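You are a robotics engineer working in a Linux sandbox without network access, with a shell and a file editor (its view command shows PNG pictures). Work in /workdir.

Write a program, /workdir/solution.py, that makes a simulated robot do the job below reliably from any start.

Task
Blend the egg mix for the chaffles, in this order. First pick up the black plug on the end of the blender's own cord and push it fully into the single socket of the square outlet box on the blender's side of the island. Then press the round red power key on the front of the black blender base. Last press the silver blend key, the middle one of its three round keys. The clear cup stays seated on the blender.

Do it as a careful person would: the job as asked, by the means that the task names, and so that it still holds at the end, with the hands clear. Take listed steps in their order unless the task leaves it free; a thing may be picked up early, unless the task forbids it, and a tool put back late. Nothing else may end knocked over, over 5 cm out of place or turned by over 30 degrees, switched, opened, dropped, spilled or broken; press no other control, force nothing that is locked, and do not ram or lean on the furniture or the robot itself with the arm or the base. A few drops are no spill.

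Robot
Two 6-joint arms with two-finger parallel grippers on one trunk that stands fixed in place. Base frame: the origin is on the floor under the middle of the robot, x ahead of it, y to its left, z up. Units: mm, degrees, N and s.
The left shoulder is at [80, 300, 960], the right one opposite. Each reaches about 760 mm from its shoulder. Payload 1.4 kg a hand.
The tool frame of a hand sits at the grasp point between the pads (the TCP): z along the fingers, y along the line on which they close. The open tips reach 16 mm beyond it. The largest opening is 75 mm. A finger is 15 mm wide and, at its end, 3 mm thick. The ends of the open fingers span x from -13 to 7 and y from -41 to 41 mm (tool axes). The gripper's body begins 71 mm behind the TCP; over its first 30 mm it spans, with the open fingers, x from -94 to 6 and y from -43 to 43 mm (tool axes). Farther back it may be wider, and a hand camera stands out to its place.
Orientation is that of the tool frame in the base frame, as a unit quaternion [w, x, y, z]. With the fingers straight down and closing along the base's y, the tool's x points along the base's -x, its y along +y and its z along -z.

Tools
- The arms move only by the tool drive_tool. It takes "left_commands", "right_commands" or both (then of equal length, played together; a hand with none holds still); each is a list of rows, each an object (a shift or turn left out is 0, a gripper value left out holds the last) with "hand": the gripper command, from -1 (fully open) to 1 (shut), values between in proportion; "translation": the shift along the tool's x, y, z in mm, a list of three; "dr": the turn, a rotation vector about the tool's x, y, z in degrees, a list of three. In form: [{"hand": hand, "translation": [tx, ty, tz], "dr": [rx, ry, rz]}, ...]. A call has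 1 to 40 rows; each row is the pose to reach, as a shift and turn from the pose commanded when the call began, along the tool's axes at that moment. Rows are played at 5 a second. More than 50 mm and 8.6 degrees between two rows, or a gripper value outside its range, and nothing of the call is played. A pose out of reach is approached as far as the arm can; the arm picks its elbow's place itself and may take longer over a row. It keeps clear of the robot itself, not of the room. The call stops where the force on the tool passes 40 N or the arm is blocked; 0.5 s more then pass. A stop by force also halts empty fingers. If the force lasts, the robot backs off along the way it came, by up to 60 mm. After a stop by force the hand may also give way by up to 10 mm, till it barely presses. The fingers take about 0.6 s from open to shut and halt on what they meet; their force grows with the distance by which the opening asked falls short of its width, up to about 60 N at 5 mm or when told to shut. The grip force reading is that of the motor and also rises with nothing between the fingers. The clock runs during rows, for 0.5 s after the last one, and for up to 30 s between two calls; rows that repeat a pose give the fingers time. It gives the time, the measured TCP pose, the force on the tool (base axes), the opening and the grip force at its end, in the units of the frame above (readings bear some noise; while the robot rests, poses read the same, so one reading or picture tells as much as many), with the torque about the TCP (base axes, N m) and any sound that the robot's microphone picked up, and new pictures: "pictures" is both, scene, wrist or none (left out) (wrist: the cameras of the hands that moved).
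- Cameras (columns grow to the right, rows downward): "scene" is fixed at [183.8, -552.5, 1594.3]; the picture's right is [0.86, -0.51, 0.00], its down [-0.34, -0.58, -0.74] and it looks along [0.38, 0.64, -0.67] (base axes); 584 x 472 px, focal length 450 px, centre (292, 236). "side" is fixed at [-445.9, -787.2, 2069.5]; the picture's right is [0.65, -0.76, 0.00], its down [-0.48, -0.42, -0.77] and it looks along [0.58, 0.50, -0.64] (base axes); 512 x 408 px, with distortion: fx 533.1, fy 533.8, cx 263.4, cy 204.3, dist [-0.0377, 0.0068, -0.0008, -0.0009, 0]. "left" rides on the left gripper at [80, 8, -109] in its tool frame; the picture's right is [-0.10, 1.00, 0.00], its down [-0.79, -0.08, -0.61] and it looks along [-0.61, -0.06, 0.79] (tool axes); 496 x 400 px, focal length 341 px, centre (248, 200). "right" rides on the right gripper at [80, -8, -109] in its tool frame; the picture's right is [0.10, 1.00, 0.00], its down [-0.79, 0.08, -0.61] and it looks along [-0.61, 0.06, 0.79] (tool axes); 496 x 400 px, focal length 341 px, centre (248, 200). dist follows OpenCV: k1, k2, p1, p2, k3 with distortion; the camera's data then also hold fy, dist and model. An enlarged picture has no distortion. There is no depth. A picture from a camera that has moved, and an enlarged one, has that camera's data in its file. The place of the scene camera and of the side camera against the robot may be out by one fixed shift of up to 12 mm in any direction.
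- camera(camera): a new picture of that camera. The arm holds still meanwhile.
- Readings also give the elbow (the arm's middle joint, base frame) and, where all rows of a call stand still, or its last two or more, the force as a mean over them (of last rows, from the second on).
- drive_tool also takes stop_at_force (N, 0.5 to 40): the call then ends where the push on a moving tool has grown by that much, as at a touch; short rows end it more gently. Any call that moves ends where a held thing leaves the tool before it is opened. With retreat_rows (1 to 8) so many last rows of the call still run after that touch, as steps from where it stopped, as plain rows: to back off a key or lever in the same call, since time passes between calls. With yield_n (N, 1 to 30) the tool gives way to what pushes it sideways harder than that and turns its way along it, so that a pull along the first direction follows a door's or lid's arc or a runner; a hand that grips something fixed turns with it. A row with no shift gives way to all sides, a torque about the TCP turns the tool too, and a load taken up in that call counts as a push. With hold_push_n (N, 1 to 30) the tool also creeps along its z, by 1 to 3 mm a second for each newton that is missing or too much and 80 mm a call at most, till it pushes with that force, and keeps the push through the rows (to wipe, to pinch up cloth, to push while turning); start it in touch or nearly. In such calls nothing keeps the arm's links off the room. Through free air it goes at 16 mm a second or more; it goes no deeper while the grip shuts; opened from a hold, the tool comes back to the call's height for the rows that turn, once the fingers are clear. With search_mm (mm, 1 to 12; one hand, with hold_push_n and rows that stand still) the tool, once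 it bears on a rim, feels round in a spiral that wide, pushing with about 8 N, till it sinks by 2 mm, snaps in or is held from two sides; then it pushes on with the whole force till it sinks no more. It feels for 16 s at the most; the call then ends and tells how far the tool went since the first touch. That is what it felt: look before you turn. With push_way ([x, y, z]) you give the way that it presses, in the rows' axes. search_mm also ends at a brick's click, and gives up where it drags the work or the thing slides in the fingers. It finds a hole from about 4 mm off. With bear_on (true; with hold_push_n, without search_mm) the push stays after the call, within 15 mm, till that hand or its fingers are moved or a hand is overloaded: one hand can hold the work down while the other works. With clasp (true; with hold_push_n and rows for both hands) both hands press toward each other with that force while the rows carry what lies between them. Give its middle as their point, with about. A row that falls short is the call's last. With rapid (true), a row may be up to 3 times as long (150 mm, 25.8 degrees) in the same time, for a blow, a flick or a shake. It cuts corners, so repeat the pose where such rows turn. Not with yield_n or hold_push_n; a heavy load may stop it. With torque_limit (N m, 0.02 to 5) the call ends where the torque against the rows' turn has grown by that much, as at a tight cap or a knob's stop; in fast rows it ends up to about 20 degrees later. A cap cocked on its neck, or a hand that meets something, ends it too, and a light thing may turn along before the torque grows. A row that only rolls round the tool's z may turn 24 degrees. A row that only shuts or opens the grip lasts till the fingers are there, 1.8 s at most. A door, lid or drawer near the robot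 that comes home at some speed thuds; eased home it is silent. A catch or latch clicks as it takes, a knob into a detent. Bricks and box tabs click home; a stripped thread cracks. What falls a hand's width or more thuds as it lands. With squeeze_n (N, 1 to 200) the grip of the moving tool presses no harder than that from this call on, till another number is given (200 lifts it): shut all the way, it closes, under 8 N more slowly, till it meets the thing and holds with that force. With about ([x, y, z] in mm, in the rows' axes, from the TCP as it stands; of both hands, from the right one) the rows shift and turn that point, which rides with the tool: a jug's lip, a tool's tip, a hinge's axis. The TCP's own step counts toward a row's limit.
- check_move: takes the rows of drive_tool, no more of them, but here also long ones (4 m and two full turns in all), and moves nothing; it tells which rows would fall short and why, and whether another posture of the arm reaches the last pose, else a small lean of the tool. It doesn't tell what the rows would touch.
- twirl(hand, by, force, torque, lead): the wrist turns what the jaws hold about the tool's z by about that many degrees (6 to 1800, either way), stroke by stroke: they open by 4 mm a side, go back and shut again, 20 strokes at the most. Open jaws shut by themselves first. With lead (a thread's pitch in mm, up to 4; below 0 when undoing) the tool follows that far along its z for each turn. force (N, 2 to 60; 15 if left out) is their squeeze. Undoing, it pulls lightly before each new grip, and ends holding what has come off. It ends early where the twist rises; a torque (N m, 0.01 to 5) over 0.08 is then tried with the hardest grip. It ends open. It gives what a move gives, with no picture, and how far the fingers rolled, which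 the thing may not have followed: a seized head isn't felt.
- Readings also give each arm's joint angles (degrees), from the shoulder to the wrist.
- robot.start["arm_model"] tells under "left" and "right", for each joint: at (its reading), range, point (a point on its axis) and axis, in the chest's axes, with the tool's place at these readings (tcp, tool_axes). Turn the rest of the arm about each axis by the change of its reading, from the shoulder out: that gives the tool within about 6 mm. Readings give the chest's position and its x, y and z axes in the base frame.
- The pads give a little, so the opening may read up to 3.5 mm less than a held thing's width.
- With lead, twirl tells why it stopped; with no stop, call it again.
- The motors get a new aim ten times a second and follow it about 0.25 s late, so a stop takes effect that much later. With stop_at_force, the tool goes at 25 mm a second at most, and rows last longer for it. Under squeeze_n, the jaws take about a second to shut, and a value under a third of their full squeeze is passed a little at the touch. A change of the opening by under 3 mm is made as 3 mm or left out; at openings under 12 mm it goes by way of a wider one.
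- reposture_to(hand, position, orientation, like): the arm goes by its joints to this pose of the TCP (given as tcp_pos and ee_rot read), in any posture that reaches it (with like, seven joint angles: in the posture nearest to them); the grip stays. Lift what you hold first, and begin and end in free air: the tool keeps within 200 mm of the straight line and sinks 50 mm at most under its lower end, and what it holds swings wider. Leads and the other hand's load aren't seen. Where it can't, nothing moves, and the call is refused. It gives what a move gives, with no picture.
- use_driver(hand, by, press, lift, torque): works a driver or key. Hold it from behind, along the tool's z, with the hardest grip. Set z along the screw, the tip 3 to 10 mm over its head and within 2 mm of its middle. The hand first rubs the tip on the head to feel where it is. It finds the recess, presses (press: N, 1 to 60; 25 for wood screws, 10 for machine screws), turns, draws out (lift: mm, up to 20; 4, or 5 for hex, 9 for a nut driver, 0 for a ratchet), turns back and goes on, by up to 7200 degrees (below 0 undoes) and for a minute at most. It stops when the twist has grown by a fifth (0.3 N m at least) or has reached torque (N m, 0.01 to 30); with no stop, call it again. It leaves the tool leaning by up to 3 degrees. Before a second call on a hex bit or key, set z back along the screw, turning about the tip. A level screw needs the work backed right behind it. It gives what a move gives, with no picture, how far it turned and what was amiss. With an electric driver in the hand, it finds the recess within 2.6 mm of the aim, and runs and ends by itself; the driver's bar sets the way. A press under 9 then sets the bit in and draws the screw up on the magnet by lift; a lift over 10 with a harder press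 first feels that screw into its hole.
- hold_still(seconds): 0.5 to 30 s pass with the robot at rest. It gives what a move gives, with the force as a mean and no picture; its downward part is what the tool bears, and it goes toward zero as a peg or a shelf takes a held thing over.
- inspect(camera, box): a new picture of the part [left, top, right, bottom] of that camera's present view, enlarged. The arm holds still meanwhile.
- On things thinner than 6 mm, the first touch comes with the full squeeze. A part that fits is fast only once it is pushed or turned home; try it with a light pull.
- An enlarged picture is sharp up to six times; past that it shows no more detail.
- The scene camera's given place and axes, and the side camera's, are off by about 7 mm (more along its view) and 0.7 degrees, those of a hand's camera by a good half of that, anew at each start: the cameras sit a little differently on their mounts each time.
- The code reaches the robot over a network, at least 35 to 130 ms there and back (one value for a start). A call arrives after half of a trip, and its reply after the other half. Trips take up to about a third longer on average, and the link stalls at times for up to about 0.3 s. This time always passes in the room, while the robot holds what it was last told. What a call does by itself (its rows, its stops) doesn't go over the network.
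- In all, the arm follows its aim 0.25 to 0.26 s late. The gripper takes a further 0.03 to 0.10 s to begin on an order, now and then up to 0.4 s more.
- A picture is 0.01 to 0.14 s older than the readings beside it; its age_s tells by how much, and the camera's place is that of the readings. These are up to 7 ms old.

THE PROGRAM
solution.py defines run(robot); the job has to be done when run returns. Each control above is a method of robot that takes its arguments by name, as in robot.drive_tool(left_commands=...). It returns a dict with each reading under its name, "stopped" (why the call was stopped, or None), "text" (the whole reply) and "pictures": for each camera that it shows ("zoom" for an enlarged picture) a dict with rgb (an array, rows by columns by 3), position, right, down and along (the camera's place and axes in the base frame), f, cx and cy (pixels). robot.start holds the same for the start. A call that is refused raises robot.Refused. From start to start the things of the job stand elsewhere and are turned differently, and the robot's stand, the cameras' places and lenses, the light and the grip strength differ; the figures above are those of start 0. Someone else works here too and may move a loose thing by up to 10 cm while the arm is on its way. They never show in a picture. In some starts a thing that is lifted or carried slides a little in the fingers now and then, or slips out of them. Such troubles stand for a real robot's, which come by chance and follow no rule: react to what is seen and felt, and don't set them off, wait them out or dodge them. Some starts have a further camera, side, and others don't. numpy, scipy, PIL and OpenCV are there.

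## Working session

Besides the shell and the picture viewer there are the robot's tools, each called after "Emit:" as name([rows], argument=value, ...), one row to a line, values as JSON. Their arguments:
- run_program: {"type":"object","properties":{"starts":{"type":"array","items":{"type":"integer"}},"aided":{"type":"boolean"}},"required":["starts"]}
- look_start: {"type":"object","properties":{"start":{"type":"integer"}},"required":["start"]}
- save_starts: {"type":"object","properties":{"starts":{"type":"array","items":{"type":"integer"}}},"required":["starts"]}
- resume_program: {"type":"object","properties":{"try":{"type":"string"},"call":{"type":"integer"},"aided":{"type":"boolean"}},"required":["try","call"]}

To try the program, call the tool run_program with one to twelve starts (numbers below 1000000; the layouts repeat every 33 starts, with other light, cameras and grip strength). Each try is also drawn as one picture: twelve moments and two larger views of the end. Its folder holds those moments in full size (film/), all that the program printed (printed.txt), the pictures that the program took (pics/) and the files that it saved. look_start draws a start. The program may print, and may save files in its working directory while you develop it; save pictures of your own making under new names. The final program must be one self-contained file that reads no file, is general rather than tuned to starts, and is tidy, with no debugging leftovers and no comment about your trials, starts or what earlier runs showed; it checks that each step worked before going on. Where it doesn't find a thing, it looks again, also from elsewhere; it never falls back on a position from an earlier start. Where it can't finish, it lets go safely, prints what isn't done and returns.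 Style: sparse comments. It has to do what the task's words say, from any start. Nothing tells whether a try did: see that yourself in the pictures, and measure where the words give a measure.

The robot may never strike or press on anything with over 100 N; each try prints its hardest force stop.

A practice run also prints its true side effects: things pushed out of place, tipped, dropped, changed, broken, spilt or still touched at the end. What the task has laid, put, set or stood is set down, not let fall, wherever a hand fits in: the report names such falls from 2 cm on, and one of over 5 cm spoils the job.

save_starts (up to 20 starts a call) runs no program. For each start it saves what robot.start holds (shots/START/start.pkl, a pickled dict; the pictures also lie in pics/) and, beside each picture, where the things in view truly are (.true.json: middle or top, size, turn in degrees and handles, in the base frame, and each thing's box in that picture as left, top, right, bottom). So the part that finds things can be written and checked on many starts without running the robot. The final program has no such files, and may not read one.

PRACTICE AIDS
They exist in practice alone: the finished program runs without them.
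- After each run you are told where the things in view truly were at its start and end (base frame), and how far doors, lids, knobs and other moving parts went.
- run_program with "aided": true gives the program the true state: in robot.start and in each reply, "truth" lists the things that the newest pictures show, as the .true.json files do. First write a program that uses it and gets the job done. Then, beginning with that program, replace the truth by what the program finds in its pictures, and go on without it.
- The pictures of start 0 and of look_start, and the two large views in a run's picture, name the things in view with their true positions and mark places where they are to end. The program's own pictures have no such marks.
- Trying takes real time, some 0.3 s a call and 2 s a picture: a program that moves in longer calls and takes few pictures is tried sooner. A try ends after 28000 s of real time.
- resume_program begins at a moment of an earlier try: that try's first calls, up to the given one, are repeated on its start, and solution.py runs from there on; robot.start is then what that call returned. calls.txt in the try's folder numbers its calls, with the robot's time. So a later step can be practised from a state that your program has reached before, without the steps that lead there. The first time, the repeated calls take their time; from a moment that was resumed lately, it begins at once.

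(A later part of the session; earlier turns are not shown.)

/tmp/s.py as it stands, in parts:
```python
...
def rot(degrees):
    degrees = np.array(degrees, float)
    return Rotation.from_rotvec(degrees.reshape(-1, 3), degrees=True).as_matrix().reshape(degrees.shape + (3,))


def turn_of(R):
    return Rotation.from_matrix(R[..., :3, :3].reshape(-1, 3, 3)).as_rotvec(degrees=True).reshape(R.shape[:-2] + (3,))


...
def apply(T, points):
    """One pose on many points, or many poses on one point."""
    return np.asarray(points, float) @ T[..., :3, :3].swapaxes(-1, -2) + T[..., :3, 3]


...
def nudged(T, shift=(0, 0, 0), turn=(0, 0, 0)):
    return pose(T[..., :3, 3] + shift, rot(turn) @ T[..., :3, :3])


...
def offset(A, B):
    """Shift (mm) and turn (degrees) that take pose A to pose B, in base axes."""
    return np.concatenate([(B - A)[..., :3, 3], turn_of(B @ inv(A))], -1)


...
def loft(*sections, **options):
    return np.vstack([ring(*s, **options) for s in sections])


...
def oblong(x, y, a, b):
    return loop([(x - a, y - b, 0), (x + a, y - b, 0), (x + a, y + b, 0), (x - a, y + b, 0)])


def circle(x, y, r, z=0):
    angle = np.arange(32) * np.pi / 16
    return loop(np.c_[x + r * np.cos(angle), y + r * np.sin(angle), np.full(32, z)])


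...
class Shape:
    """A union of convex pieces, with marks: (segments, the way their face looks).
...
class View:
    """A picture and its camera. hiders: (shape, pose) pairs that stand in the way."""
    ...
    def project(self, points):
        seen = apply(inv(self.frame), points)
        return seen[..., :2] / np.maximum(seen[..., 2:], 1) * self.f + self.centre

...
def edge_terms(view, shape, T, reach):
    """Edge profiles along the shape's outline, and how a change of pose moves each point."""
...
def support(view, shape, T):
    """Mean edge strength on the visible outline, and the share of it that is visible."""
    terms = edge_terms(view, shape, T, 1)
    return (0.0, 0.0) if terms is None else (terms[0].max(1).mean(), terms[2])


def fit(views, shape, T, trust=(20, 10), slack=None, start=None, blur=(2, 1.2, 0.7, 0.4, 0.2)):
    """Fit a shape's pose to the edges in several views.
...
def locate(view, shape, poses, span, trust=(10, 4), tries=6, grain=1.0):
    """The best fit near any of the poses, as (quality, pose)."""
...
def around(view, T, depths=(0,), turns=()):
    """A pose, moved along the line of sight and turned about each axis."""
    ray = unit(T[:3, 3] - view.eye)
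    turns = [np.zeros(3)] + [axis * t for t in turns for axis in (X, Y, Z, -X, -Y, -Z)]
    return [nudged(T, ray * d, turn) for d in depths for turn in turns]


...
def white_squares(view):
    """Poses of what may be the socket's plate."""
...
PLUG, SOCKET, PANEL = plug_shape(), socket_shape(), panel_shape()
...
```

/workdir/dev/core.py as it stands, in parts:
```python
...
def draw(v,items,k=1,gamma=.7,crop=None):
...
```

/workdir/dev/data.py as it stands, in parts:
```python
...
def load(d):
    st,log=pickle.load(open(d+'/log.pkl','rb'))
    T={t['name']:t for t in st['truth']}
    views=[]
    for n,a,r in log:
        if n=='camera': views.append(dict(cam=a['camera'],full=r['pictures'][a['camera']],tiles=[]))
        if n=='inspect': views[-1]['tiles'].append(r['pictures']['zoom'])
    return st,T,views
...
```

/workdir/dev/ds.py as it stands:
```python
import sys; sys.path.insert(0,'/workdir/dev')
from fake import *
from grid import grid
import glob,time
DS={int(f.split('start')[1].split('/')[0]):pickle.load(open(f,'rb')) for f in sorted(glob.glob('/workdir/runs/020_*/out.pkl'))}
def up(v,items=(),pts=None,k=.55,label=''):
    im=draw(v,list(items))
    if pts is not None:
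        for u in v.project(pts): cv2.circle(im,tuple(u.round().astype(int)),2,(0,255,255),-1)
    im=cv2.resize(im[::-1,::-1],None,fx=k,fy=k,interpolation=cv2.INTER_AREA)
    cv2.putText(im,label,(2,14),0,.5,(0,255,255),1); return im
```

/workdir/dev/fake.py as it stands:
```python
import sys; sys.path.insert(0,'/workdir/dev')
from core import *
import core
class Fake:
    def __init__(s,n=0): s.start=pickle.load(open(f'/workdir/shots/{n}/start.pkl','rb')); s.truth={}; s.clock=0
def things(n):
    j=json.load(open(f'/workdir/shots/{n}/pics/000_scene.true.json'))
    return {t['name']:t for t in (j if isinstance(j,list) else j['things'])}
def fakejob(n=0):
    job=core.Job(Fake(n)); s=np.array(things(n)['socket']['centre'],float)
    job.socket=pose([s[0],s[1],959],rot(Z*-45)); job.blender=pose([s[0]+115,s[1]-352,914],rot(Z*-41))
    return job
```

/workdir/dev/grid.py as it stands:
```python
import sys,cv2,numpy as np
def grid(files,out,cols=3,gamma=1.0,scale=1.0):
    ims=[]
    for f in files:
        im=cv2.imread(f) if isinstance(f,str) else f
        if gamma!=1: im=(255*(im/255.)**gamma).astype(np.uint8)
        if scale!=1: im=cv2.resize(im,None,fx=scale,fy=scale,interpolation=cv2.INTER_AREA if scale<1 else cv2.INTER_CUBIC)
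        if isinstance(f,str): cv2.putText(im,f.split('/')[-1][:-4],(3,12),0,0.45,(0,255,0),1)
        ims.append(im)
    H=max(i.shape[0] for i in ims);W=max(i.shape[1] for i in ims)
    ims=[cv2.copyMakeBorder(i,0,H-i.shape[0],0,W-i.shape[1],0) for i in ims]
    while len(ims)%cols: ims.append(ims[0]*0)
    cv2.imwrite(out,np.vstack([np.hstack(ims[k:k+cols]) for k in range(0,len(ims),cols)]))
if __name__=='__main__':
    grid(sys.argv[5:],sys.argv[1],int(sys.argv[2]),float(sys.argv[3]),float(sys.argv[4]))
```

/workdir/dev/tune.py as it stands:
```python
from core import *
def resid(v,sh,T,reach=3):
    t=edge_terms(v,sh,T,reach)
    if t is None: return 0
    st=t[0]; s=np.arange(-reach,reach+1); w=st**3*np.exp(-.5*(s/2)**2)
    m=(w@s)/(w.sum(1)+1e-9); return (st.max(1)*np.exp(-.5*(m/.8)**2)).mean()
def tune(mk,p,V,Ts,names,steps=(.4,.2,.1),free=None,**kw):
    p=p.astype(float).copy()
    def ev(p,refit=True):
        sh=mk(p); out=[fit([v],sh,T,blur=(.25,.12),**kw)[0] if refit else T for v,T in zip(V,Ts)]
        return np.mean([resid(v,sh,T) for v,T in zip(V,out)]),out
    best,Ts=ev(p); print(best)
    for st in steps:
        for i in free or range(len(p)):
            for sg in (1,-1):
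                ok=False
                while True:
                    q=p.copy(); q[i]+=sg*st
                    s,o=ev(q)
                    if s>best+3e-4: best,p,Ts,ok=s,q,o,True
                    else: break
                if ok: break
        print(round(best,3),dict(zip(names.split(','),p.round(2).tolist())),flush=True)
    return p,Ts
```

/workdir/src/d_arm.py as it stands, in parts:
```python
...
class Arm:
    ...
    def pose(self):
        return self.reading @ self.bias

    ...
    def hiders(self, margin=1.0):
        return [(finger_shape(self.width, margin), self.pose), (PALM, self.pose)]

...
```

```bash
cd /workdir/dev; cat > t7.py <<'EOF'
from ds import *
ims=[]
for n in (4,6,7,8,10,11,12,14):
    K=pickle.load(open(f'/workdir/runs/019_start{n}/kept.pkl','rb'))
    B=[k for k in K if k['tag'].startswith('both')]
    print(n,[k['tag'][5:] for k in B])
    for k in (B[0],B[-1]) if n in(4,7,14,8) else (B[min(2,len(B)-1)],):
        v=fat(k['view'],k['width'][0]); im=up(v,[],k=.8,label=f"{n} {k['tag']}"); ims.append(im)
grid(ims,'../view/a.png',4)
EOF
python t7.py
```

```text
4 ['0.71 0.84', '0.76 0.72', '0.81 0.66', '0.79 0.62', '0.81 0.67', '0.79 0.50', '0.80 0.56', '0.80 0.43', 'out 0.46 0.84', 'out 0.85 0.42']
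6 ['0.77 0.31']
7 ['0.85 0.85', '0.87 0.79', '0.86 0.77', '0.83 0.76', '0.84 0.77', '0.83 0.76', '0.89 0.75', '0.85 0.95', 'out 0.87 0.82', 'out 0.90 0.83', 'out 0.91 0.81']
8 ['0.80 0.83', '0.81 0.79', '0.83 0.78', '0.83 0.77', '0.83 0.77', '0.84 0.76', '0.85 0.77', 'out 0.82 0.66', 'out 0.83 0.63']
10 ['0.78 0.97', '0.79 0.81', '0.84 0.74', '0.78 0.80', '0.80 0.75', '0.82 0.80', '0.80 0.78', '0.82 0.77', 'out 0.79 0.70', 'out 0.79 0.81', 'out 0.72 0.77', 'out 0.83 0.64']
11 ['0.67 0.79', '0.71 0.79', '0.73 0.64', '0.76 0.74', '0.74 0.72', 'out 0.58 0.61', 'out 0.70 0.72']
12 ['0.77 0.84', '0.77 0.81', '0.79 0.67', '0.79 0.73', '0.80 0.67', '0.80 0.68', '0.79 0.85', '0.79 0.66', '0.78 0.72', '0.81 0.71', '0.78 0.78', '0.84 0.60', '0.78 0.72', '0.80 0.67', '0.80 0.73', '0.81 0.65', '0.79 0.73', '0.78 0.73', '0.83 0.76', '0.77 0.71', '0.79 0.73', '0.78 0.69', '0.81 0.66', '0.80 0.70', '0.83 0.72', '0.81 0.62', '0.75 0.88', '0.76 0.81', '0.81 0.72', '0.79 0.83', '0.78 0.83', '0.76 0.81', '0.79 0.85', 'out 0.77 0.88', 'out 0.69 0.87', 'out 0.76 0.90']
14 ['0.63 0.58', '0.64 0.30']
```

View /workdir/view/a.png

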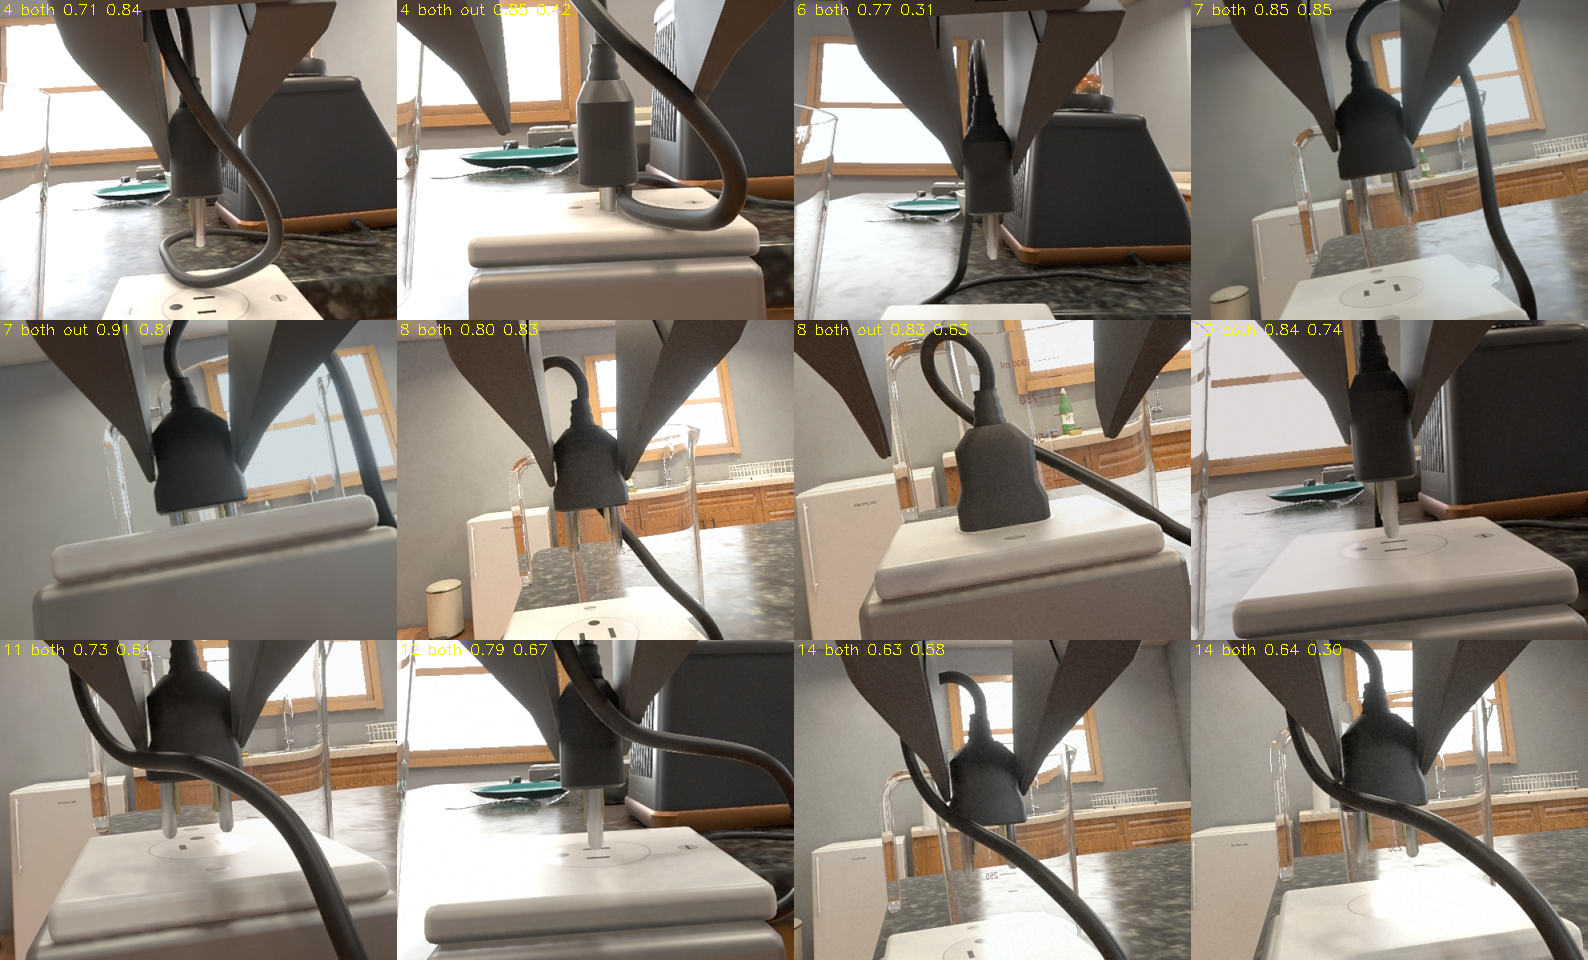

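```bash
cd /workdir/dev; cat > t8.py <<'EOF'
from ds import *
ims=[]
for n,j in ((10,2),(10,-1),(12,2),(8,3),(8,-1),(7,3),(4,-2),(11,3),(12,-1),(7,-1)):
    K=pickle.load(open(f'/workdir/runs/019_start{n}/kept.pkl','rb'))
    k=[k for k in K if k['tag'].startswith('both')][j]
    v=fat(k['view'],k['width'][0]); S=k['items'][1]
    eye=apply(inv(S),v.eye); q=min(range(0,360,90),key=lambda t:(rot(Z*t).T@eye)[1]); S=S@pose(R=rot(Z*q))
    x,z=np.meshgrid(np.arange(-50,50,.25),np.arange(4,-22,-.125))
    px=v.project(apply(S,np.stack([x,np.full_like(x,-43),z],-1))).astype(np.float32)
    im=cv2.remap(v.rgb[:,:,::-1],px,None,cv2.INTER_LINEAR).copy()
    for zz in (0,-4,-8,-12): cv2.line(im,(0,int((4-zz)*8)),(12,int((4-zz)*8)),(0,0,255),1)
    for xx in (-43,43): cv2.line(im,(int((xx+50)*4),0),(int((xx+50)*4),207),(0,255,0),1)
    prof=im[:,120:280].mean((1,2)); d=np.diff(prof); lo=np.argmin(d[70:130])+70; hi=np.argmax(d[lo:lo+30])+lo
    print(n,j,apply(inv(S),v.eye),'dark from',4-(lo+.5)/8,'to',4-(hi+.5)/8,d[lo],d[hi])
    ims.append(im)
grid(ims,'../view/a.png',4)
EOF
python t8.py
```

```text
10 2 [  -4.2 -149.3   31.6] dark from -11.9375 to -14.4375 -4.34375 0.0
10 -1 [  -4.7 -218.2   37.3] dark from -12.1875 to -15.5625 -5.197916666666671 0.09583333333333854
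12 2 [  -2.8 -146.8   32.9] dark from -12.0625 to -15.5625 -5.045833333333334 0.0
8 3 [ -10.5 -145.6   33.1] dark from -7.9375 to -8.9375 -11.281249999999993 10.910416666666663
8 -1 [ -19.2 -210.3   29. ] dark from -10.4375 to -11.6875 -11.102083333333333 8.397916666666667
7 3 [ -10.5 -148.6   30.5] dark from -8.0625 to -9.1875 -7.372916666666669 8.299999999999997
4 -2 [ -22.5 -153.1    1.3] dark from -6.1875 to -9.5625 -4.01458333333332 -0.6895833333333314
11 3 [ -13.4 -151.2   38. ] dark from -7.9375 to -8.8125 -9.772916666666667 8.925000000000011
12 -1 [ -10.2 -156.3    9.2] dark from -11.4375 to -14.5625 -6.458333333333329 -0.012499999999995737
7 -1 [ -10.5 -149.    -4.5] dark from -8.0625 to -10.5625 -5.231250000000003 10.295833333333334
```

View /workdir/view/a.png

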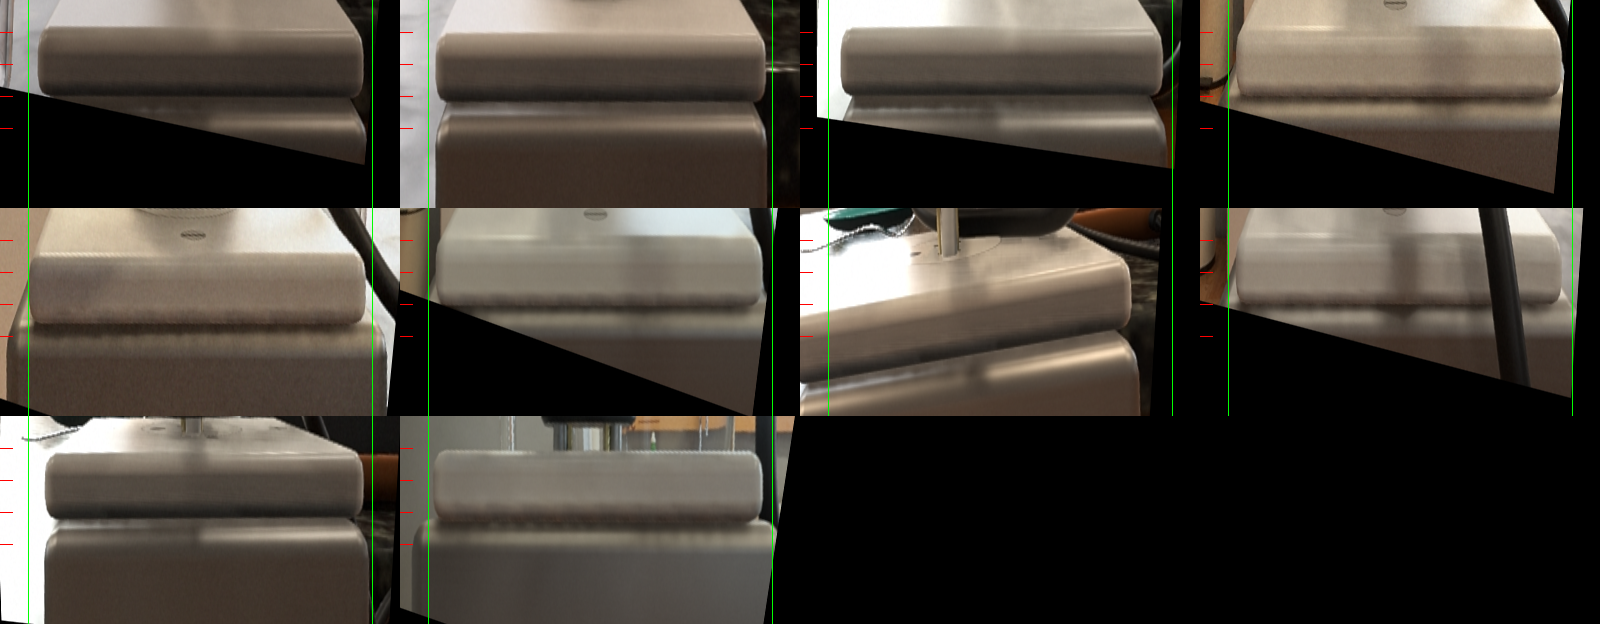

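```bash
cd /workdir/dev; cat > t9.py <<'EOF'
from ds import *
def mk(a,rc,re,gz,gy,tz):
    arc=np.linspace(0,np.pi/2,5)
    top=[(re*np.sin(t)-re,a-re+re*np.cos(t),a-re+re*np.cos(t),rc-re+re*np.cos(t)) for t in arc]
    marks=[oblong(6.35,0,1.15,4.45),oblong(-6.35,0,1.15,3.45),circle(0,11.9,2.5),circle(0,0,17.8),circle(0,0,17.3)[:,::-1]]
    for y in (-30,30): marks+=[circle(0,y,3),oblong(0,y,2.8,0.4)]
    marks=[(np.vstack(marks),Z)]
    for q in range(0,360,90):
        R=rot(Z*q); marks.append((np.array([[[-36,-gy,gz],[36,-gy,gz]]])[:,::SG]@R.T,-R[:,1]))
    return Shape([loft((-45,a,a,rc),*top,steps=4)],marks,1.2,.004,light=True,floor=-6)
V=[]
for n,js in ((10,(1,2,5,-1)),(12,(2,7,20,-1)),(8,(1,3,-1)),(7,(1,3,6,-1)),(4,(1,3)),(11,(1,3,-1)),(14,(0,1))):
    K=[k for k in pickle.load(open(f'/workdir/runs/019_start{n}/kept.pkl','rb')) if k['tag'].startswith('both')]
    for j in js:
        k=K[j]; v=fat(k['view'],k['width'][0]); v.hiders.append((PLUG,k['items'][0])); V.append([v,k['items'][1],n])
def score(p,upd=False):
    sh=mk(*p); s=[]
    for e in V:
        T=fit([e[0]],sh,e[1],(6,3),blur=(1.2,.7,.4,.2))[0]; s.append(support(e[0],sh,T)[0])
        if upd: e.append(T)
    return np.array(s)
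p=[43,5.7,2.5,-8,42.5,0]
for SG in (1,-1): print(SG,score(p).mean())
SG=max((1,-1),key=lambda g:(globals().update(SG=g),score(p).mean())[1])
best=score(p).mean()
for st in (1,.5,.25):
    for i in range(5):
        for d in (1,-1):
            while True:
                q=list(p); q[i]+=d*st*(1,2,1,.5,1)[i]
                if q[2]>=q[1] or q[2]<.3: break
                s=score(q).mean()
                if s<=best: break
                p,best=q,s
    print(st,p,best,flush=True)
s=score(p,True); print((s*100).round()); print([round(support(e[0],SOCKET,e[1])[0]*100) for e in V])
for e in V: print(e[2],offset(np.eye(4),inv(e[1])@e[3]))
sh=mk(*p); grid([up(e[0],[(sh,e[3])],k=.8,label=str(e[2])) for e in V[::2]+V[-1:]],'../view/a.png',4)
EOF
time python t9.py
```

```text
1 0.6381535
-1 0.6818302
1 [41, 3.7, 2.5, -8, 41.5, 0] 0.71542054
0.5 [40.5, 2.7, 2.5, -8, 41.5, 0] 0.71809494
0.25 [40.5, 2.7, 2.5, -8, 41.5, 0] 0.71809494
[80. 74. 79. 67. 66. 67. 70. 85. 79. 79. 66. 80. 76. 76. 85. 72. 62. 78. 76. 79. 57. 29.]
[81, 74, 80, 65, 67, 66, 73, 90, 79, 77, 64, 79, 76, 75, 81, 72, 62, 79, 74, 76, 58, 30]
10 [-2.8  0.2  0.9  0.1  0.3  0.3]
10 [-1.5  0.1  0.4  0.2  0.4  0.3]
10 [-2.   0.3  0.6  0.2  0.5  0.2]
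10 [-3.9  0.3  0.7  0.   0.2  0.4]
12 [-0.4 -0.1  0.2 -0.   0.3  0.2]
12 [-0.5 -0.   0.2 -0.1  0.4  0.1]
12 [-0.1 -0.1  0.1 -0.   0.4  0.4]
12 [-0.8 -0.8  0.   0.2 -0.   1.6]
8 [-0.3 -2.8  0.9 -0.3  0.2 -0.1]
8 [-0.2 -3.2  0.7 -0.2  0.1 -0.1]
8 [ -1.  -10.    0.4   1.1  -0.1  -0.6]
7 [-0.1 -1.9  0.7 -0.2  0.   0.4]
7 [-0.2 -3.5  0.7 -0.1  0.  -0.1]
7 [-0.5 -4.7  0.5 -0.1 -0.1 -0.3]
7 [-0.1 -5.5 -2.2 -3.   0.1 -1.1]
4 [-2.5  0.2  0.9  0.2  0.3  0.6]
4 [-1.9  0.2  0.6  0.1  0.4  0.9]
11 [-0.3 -3.4  1.1 -0.4  0.2 -0.1]
11 [-0.3 -3.3  0.8 -0.2  0.1 -0.2]
11 [-0.8 -9.8  0.3  0.8 -0.  -0.5]
14 [-0.5 -4.2  1.4 -0.   0.3  0.8]
14 [-0.3 -4.1  1.1 -0.   0.  -0.4]
real	0m19.945s
user	0m19.971s
sys	0m0.360s
```

View /workdir/view/a.png

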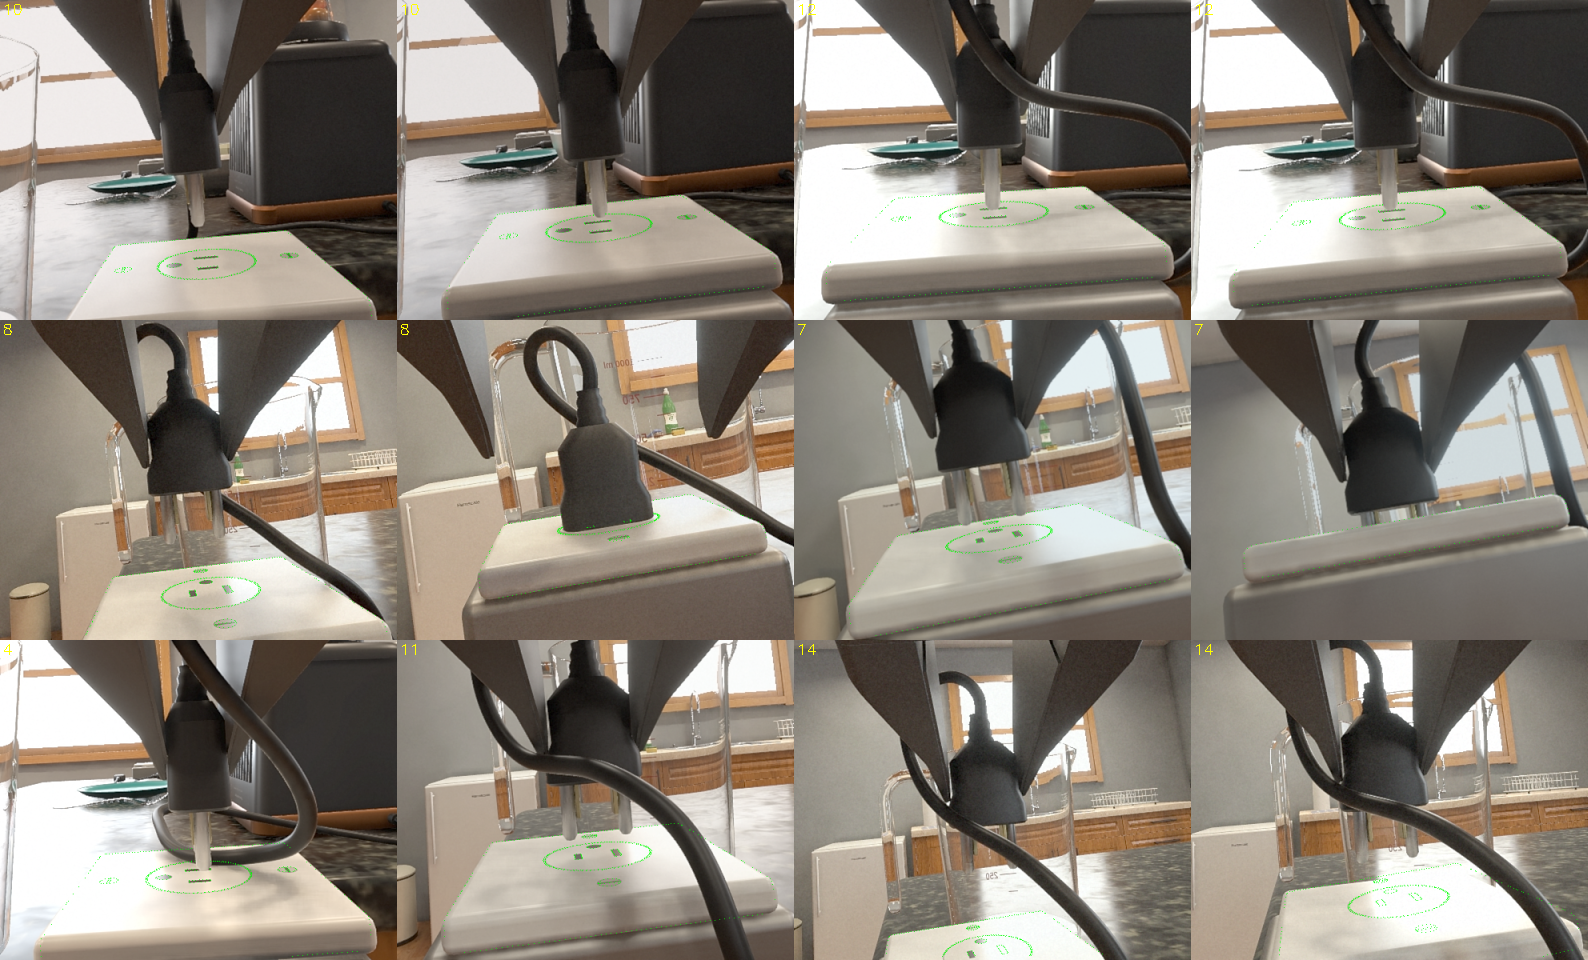

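```bash
cd /workdir/dev; cat > t10.py <<'EOF'
from ds import *
print(things(0)['socket'])
ims=[]
for d in ('019_start10','019_start8','019_start7','019_start12'):
    import os
    fs=sorted(f for f in os.listdir(f'/workdir/runs/{d}/pics') if f.endswith('png')); print(fs[:6])
    v=View(pic(f'/workdir/runs/{d}/pics/'+[f for f in fs if 'zoom' in f][0]))
    g=white_squares(v)[0]
    poses=[P for q in range(0,360,90) for t in (-5,0,5) for P in around(v,nudged(g,turn=Z*(q+t)),(-25,-12,0,12,25))]
    s,S=locate(v,SOCKET,poses,16,tries=8); print(s,S[:3,3],turn_of(S),apply(inv(S),v.eye))
    ims.append(cv2.resize(draw(v,[],k=1.6)[::-1,::-1],(620,500)))
    x,y=np.meshgrid(np.arange(-62,62,.2),np.arange(50,-50,-.2))
    im=cv2.remap(v.rgb[:,:,::-1],v.project(apply(S,np.stack([x,y,x*0],-1))).astype(np.float32),None,cv2.INTER_CUBIC).copy()
    cv2.rectangle(im,(int((62-43)*5),int(7*5)),(int((62+43)*5),int(93*5)),(0,255,0),1); ims.append(im)
grid(ims[:6],'../view/a.png',2)
EOF
python t10.py; cat sockfit.py | head -40
```

```text
{'name': 'socket', 'centre': [589.0, 243.0, 948.0], 'size': [84.0, 84.0, 22.0], 'yaw': 135.0, 'tilt': 0, 'foot_top_z': [937.0, 959.0], 'box': [249, 175, 292, 201]}
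['000_left.png', '000_right.png', '000_scene.png', '000_side.png', '005_left.png', '006_zoom.png']
0.9256976 [593.3 375.  944. ] [ -1.    2.2 -47.2] [-131.1 -241.5  215. ]
['000_left.png', '000_right.png', '000_scene.png', '000_side.png', '005_left.png', '006_zoom.png']
0.9721001 [590.4 308.2 963.6] [  0.5  -0.5 -44.7] [-184.1 -181.8  213.8]
['000_left.png', '000_right.png', '000_scene.png', '000_side.png', '005_left.png', '006_zoom.png']
0.96072024 [636.8 268.4 964.1] [ -0.3  -1.8 -46.8] [-224.1 -184.8  213.7]
['000_left.png', '000_right.png', '000_scene.png', '000_side.png', '005_left.png', '006_zoom.png']
0.97444904 [559.2 361.4 956.5] [  1.3   0.6 -43.9] [-135.  -185.4  214.3]
import sys; sys.path.insert(0,'/workdir/dev')
from tune import *
from grid import grid
def mk(p):
    r,rc,ax,ay,sx,w,l1,l2,gy,gr,cy,cr,rr,rw=p
    arc=np.linspace(0,np.pi/2,5)
    body=loft((-45,ax,ay,rc),*[(r*np.sin(t)-r,ax-r+r*np.cos(t),ay-r+r*np.cos(t),max(rc-r+r*np.cos(t),.01)) for t in arc],steps=4)
    M=[oblong(sx,0,w,l1),oblong(-sx,0,w,l2),circle(0,gy,gr),circle(0,0,rr+rw),circle(0,0,rr-rw)[:,::-1]]
    for s in(-1,1): M+=[circle(0,s*cy,cr),oblong(0,s*cy,2.8,.4)]
    return Shape([body],[(np.vstack(M),Z)],step=1.2,contrast=.004,light=True,floor=-7)
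p0=np.array([4,4,42,42,6.3,1.1,4.4,3.4,11.8,2.6,30,3.2,17.2,.25])
def blobs(v,z=959):
    k=2.; g=np.stack(np.meshgrid(np.arange(400,800,k),np.arange(100,550,k)),-1); P=np.dstack([g,np.full(g.shape[:2],z)])
    im=cv2.remap(v.rgb,v.project(P).astype(np.float32),None,cv2.INTER_LINEAR).min(2)
    out=[]
    for th in range(60,250,20):
        m=cv2.morphologyEx((im>th).astype(np.uint8),cv2.MORPH_OPEN,np.ones((5,5)))
        for c in cv2.findContours(m,cv2.RETR_EXTERNAL,cv2.CHAIN_APPROX_SIMPLE)[0]:
            (x,y),(a,b),ang=cv2.minAreaRect(c)
            if 30<min(a,b) and max(a,b)<58 and cv2.contourArea(c)>.8*a*b: out.append(pose([400+k*x,100+k*y,z],rot(Z*ang)))
    return out
if __name__=='__main__':
    fs=[('008_start0/pics/010',(589,243)),('008_start27/pics/010',(554,349)),('008_start13/pics/010',(660,313)),('008_start9/pics/010',(589,313)),('006_start1/pics/022',(589,313)),('006_start1/pics/024',(589,313)),('003_start1/pics/002',(589,313)),('003_start1/pics/005',(589,313))]
    V=[View(pic(f'runs/{f}_zoom.png')) for f,_ in fs]
    sh=mk(p0); Ts=[]
    for v,(_,c) in zip(V,fs):
        T0=pose([*c,959],rot(Z*-45)); best=[]
        for i in range(-4,5):
          for j in range(-4,5):
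            T=nudged(T0,v.frame[:3,:2]@[i*4,j*4])
            T,_=fit([v],sh,T,trust=(10,3),blur=(3,2,1.2,.7,.4,.2)); best.append((support(v,sh,T)[0],T))
        s,T=max(best,key=lambda b:b[0]); Ts.append(T); print(s,offset(T0,T),np.sort([b[0] for b in best])[::-8],len(blobs(v)))
    p,Ts=tune(mk,p0,V,Ts,'r,rc,ax,ay,sx,w,l1,l2,gy,gr,cy,cr,rr,rw',steps=(.5,.2,.1),free=[0,1,3,4,5,6,7,8,9,10,11,12])
    sh=mk(p)
    for T,(_,c),v in zip(Ts,fs,V): print(support(v,sh,T),offset(pose([*c,959],rot(Z*-45)),T))
    pickle.dump((fs,Ts,p),open('dev/sf.pkl','wb'))
    grid([draw(v,[(sh,T)],k=1,crop=(460,400)) for v,T in zip(V,Ts)],'view/a.png',4)
```

View /workdir/view/a.png

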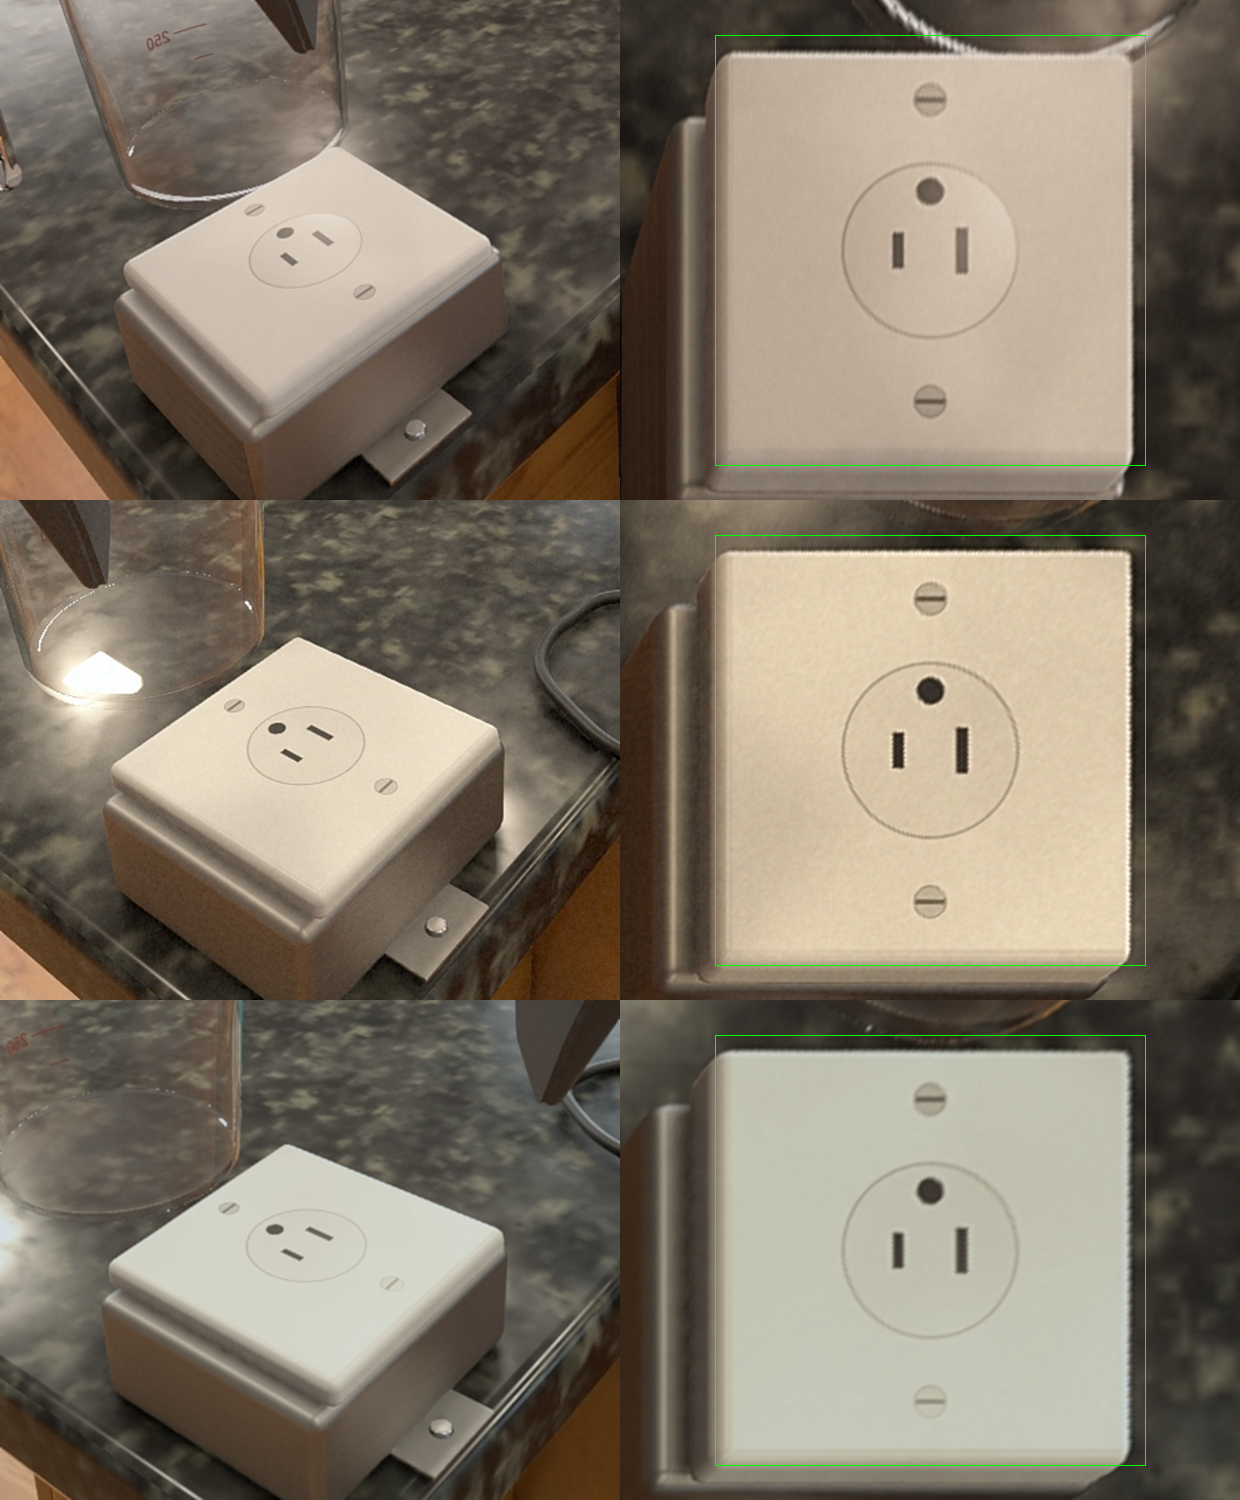

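```bash
cd /workdir/dev; cat > t9.py <<'EOF'
from ds import *
import os
def mk(a,rc,re,gz,gy,tz):
    arc=np.linspace(0,np.pi/2,5)
    top=[(re*np.sin(t)-re+tz,a-re+re*np.cos(t),a-re+re*np.cos(t),max(.01,rc-re+re*np.cos(t))) for t in arc]
    marks=[oblong(6.35,0,1.15,4.45),oblong(-6.35,0,1.15,3.45),circle(0,11.9,2.5),circle(0,0,17.8),circle(0,0,17.3)[:,::-1]]
    for y in (-30,30): marks+=[circle(0,y,3),oblong(0,y,2.8,0.4)]
    marks=[(np.vstack(marks),Z)]
    for q in range(0,360,90):
        R=rot(Z*q); marks.append((np.array([[[36,-gy,gz],[-36,-gy,gz]]])@R.T,-R[:,1]))
    return Shape([loft((-45,a,a,rc),*top,steps=4)],marks,1.2,.004,light=True,floor=-6)
V=[]
for n,js in ((10,(1,2,5)),(12,(2,7,20)),(8,(1,3)),(7,(1,3,6)),(4,(1,3)),(11,(1,3))):
    K=[k for k in pickle.load(open(f'/workdir/runs/019_start{n}/kept.pkl','rb')) if k['tag'].startswith('both')]
    for j in js:
        k=K[j]; v=fat(k['view'],k['width'][0]); v.hiders.append((PLUG,k['items'][0])); V.append([v,k['items'][1],n])
    d=f'/workdir/runs/019_start{n}/pics/'; v=View(pic(d+[f for f in sorted(os.listdir(d)) if f.endswith('zoom.png')][0])); g=white_squares(v)[0]
    V.append([v,locate(v,SOCKET,[P for q in range(0,360,90) for t in (-5,0,5) for P in around(v,nudged(g,turn=Z*(q+t)),(-25,-12,0,12,25))],16,tries=8)[1],-n])
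def score(p,upd=False):
    sh=mk(*p); s=[]
    for e in V:
        T=fit([e[0]],sh,e[1],(6,3),blur=(1.2,.7,.4,.2))[0]; t=edge_terms(e[0],sh,T,1)[0]; s.append((t@[.25,.5,.25]).mean())
        if upd: e.append(T)
    return np.array(s)
from scipy.optimize import minimize
for a in (41.5,42,42.5):
  p0=np.array([3,2.8,-8,41.5,-.2])
  r=minimize(lambda q:-score([a,*q]).mean(),p0,method='Nelder-Mead',options=dict(initial_simplex=np.vstack([p0,p0+np.diag([1,-.7,.4,-.8,-.3])]),maxfev=90))
  print(a,r.x.round(2).tolist(),r.fun,flush=True)
  if a==42: p=[a,*r.x]
s=score(p,True); print((s*100).round())
for e in V: print(e[2],offset(np.eye(4),inv(e[1])@e[3]))
EOF
time python t9.py
```

```text
41.5 [-0.79, 1.39, -8.68, 39.97, -0.63] -0.4634516776120424
42 [1.87, 2.46, -8.47, 40.48, -0.52] -0.4639054199191645
42.5 [3.49, 3.24, -8.25, 41.01, -0.51] -0.46203883404826035
[47. 45. 48. 56. 40. 41. 43. 58. 45. 46. 59. 47. 45. 46. 57. 42. 36. 22. 46. 45. 60.]
10 [ 0.   0.   0.   0.  -0.1 -0. ]
10 [ 0.9 -0.1 -0.1  0.1 -0.1  0.1]
10 [ 0.5 -0.  -0.1  0.  -0.  -0.1]
-10 [ 0.1  0.2 -0.2 -0.  -0.1 -0.1]
12 [ 1.9 -0.2 -0.3  0.  -0.1  0.4]
12 [ 1.8 -0.2 -0.3  0.  -0.1  0.3]
12 [ 1.9 -0.2 -0.3 -0.1 -0.   0.2]
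-12 [ 0.2  0.3 -0.3  0.  -0.1 -0. ]
8 [-0.  -0.1  0.   0.1 -0.  -0.2]
8 [-0.  -0.8  0.1  0.3  0.2  0.3]
-8 [ 0.8  0.8 -0.9  0.2 -0.2  0.1]
7 [ 0.   0.   0.   0.1 -0.   0. ]
7 [-0.  -0.6  0.   0.4 -0.  -0.1]
7 [-0.  -0.9  0.1  0.5  0.   0.2]
-7 [ 1.   0.9 -1.   0.2 -0.1  0.1]
4 [-0.  -0.   0.   0.  -0.1  0.1]
4 [ 0.3  0.  -0.   0.  -0.1  0.3]
-4 [ 0.3 -0.1  0.2  0.1  0.1 -0.1]
11 [-0.  -0.1  0.1  0.1 -0.  -0.2]
11 [-0.  -0.7  0.1  0.3  0.  -0. ]
-11 [ 0.8  0.8 -0.9  0.2 -0.2  0. ]
real	2m17.666s
user	2m18.623s
sys	0m1.008s
```

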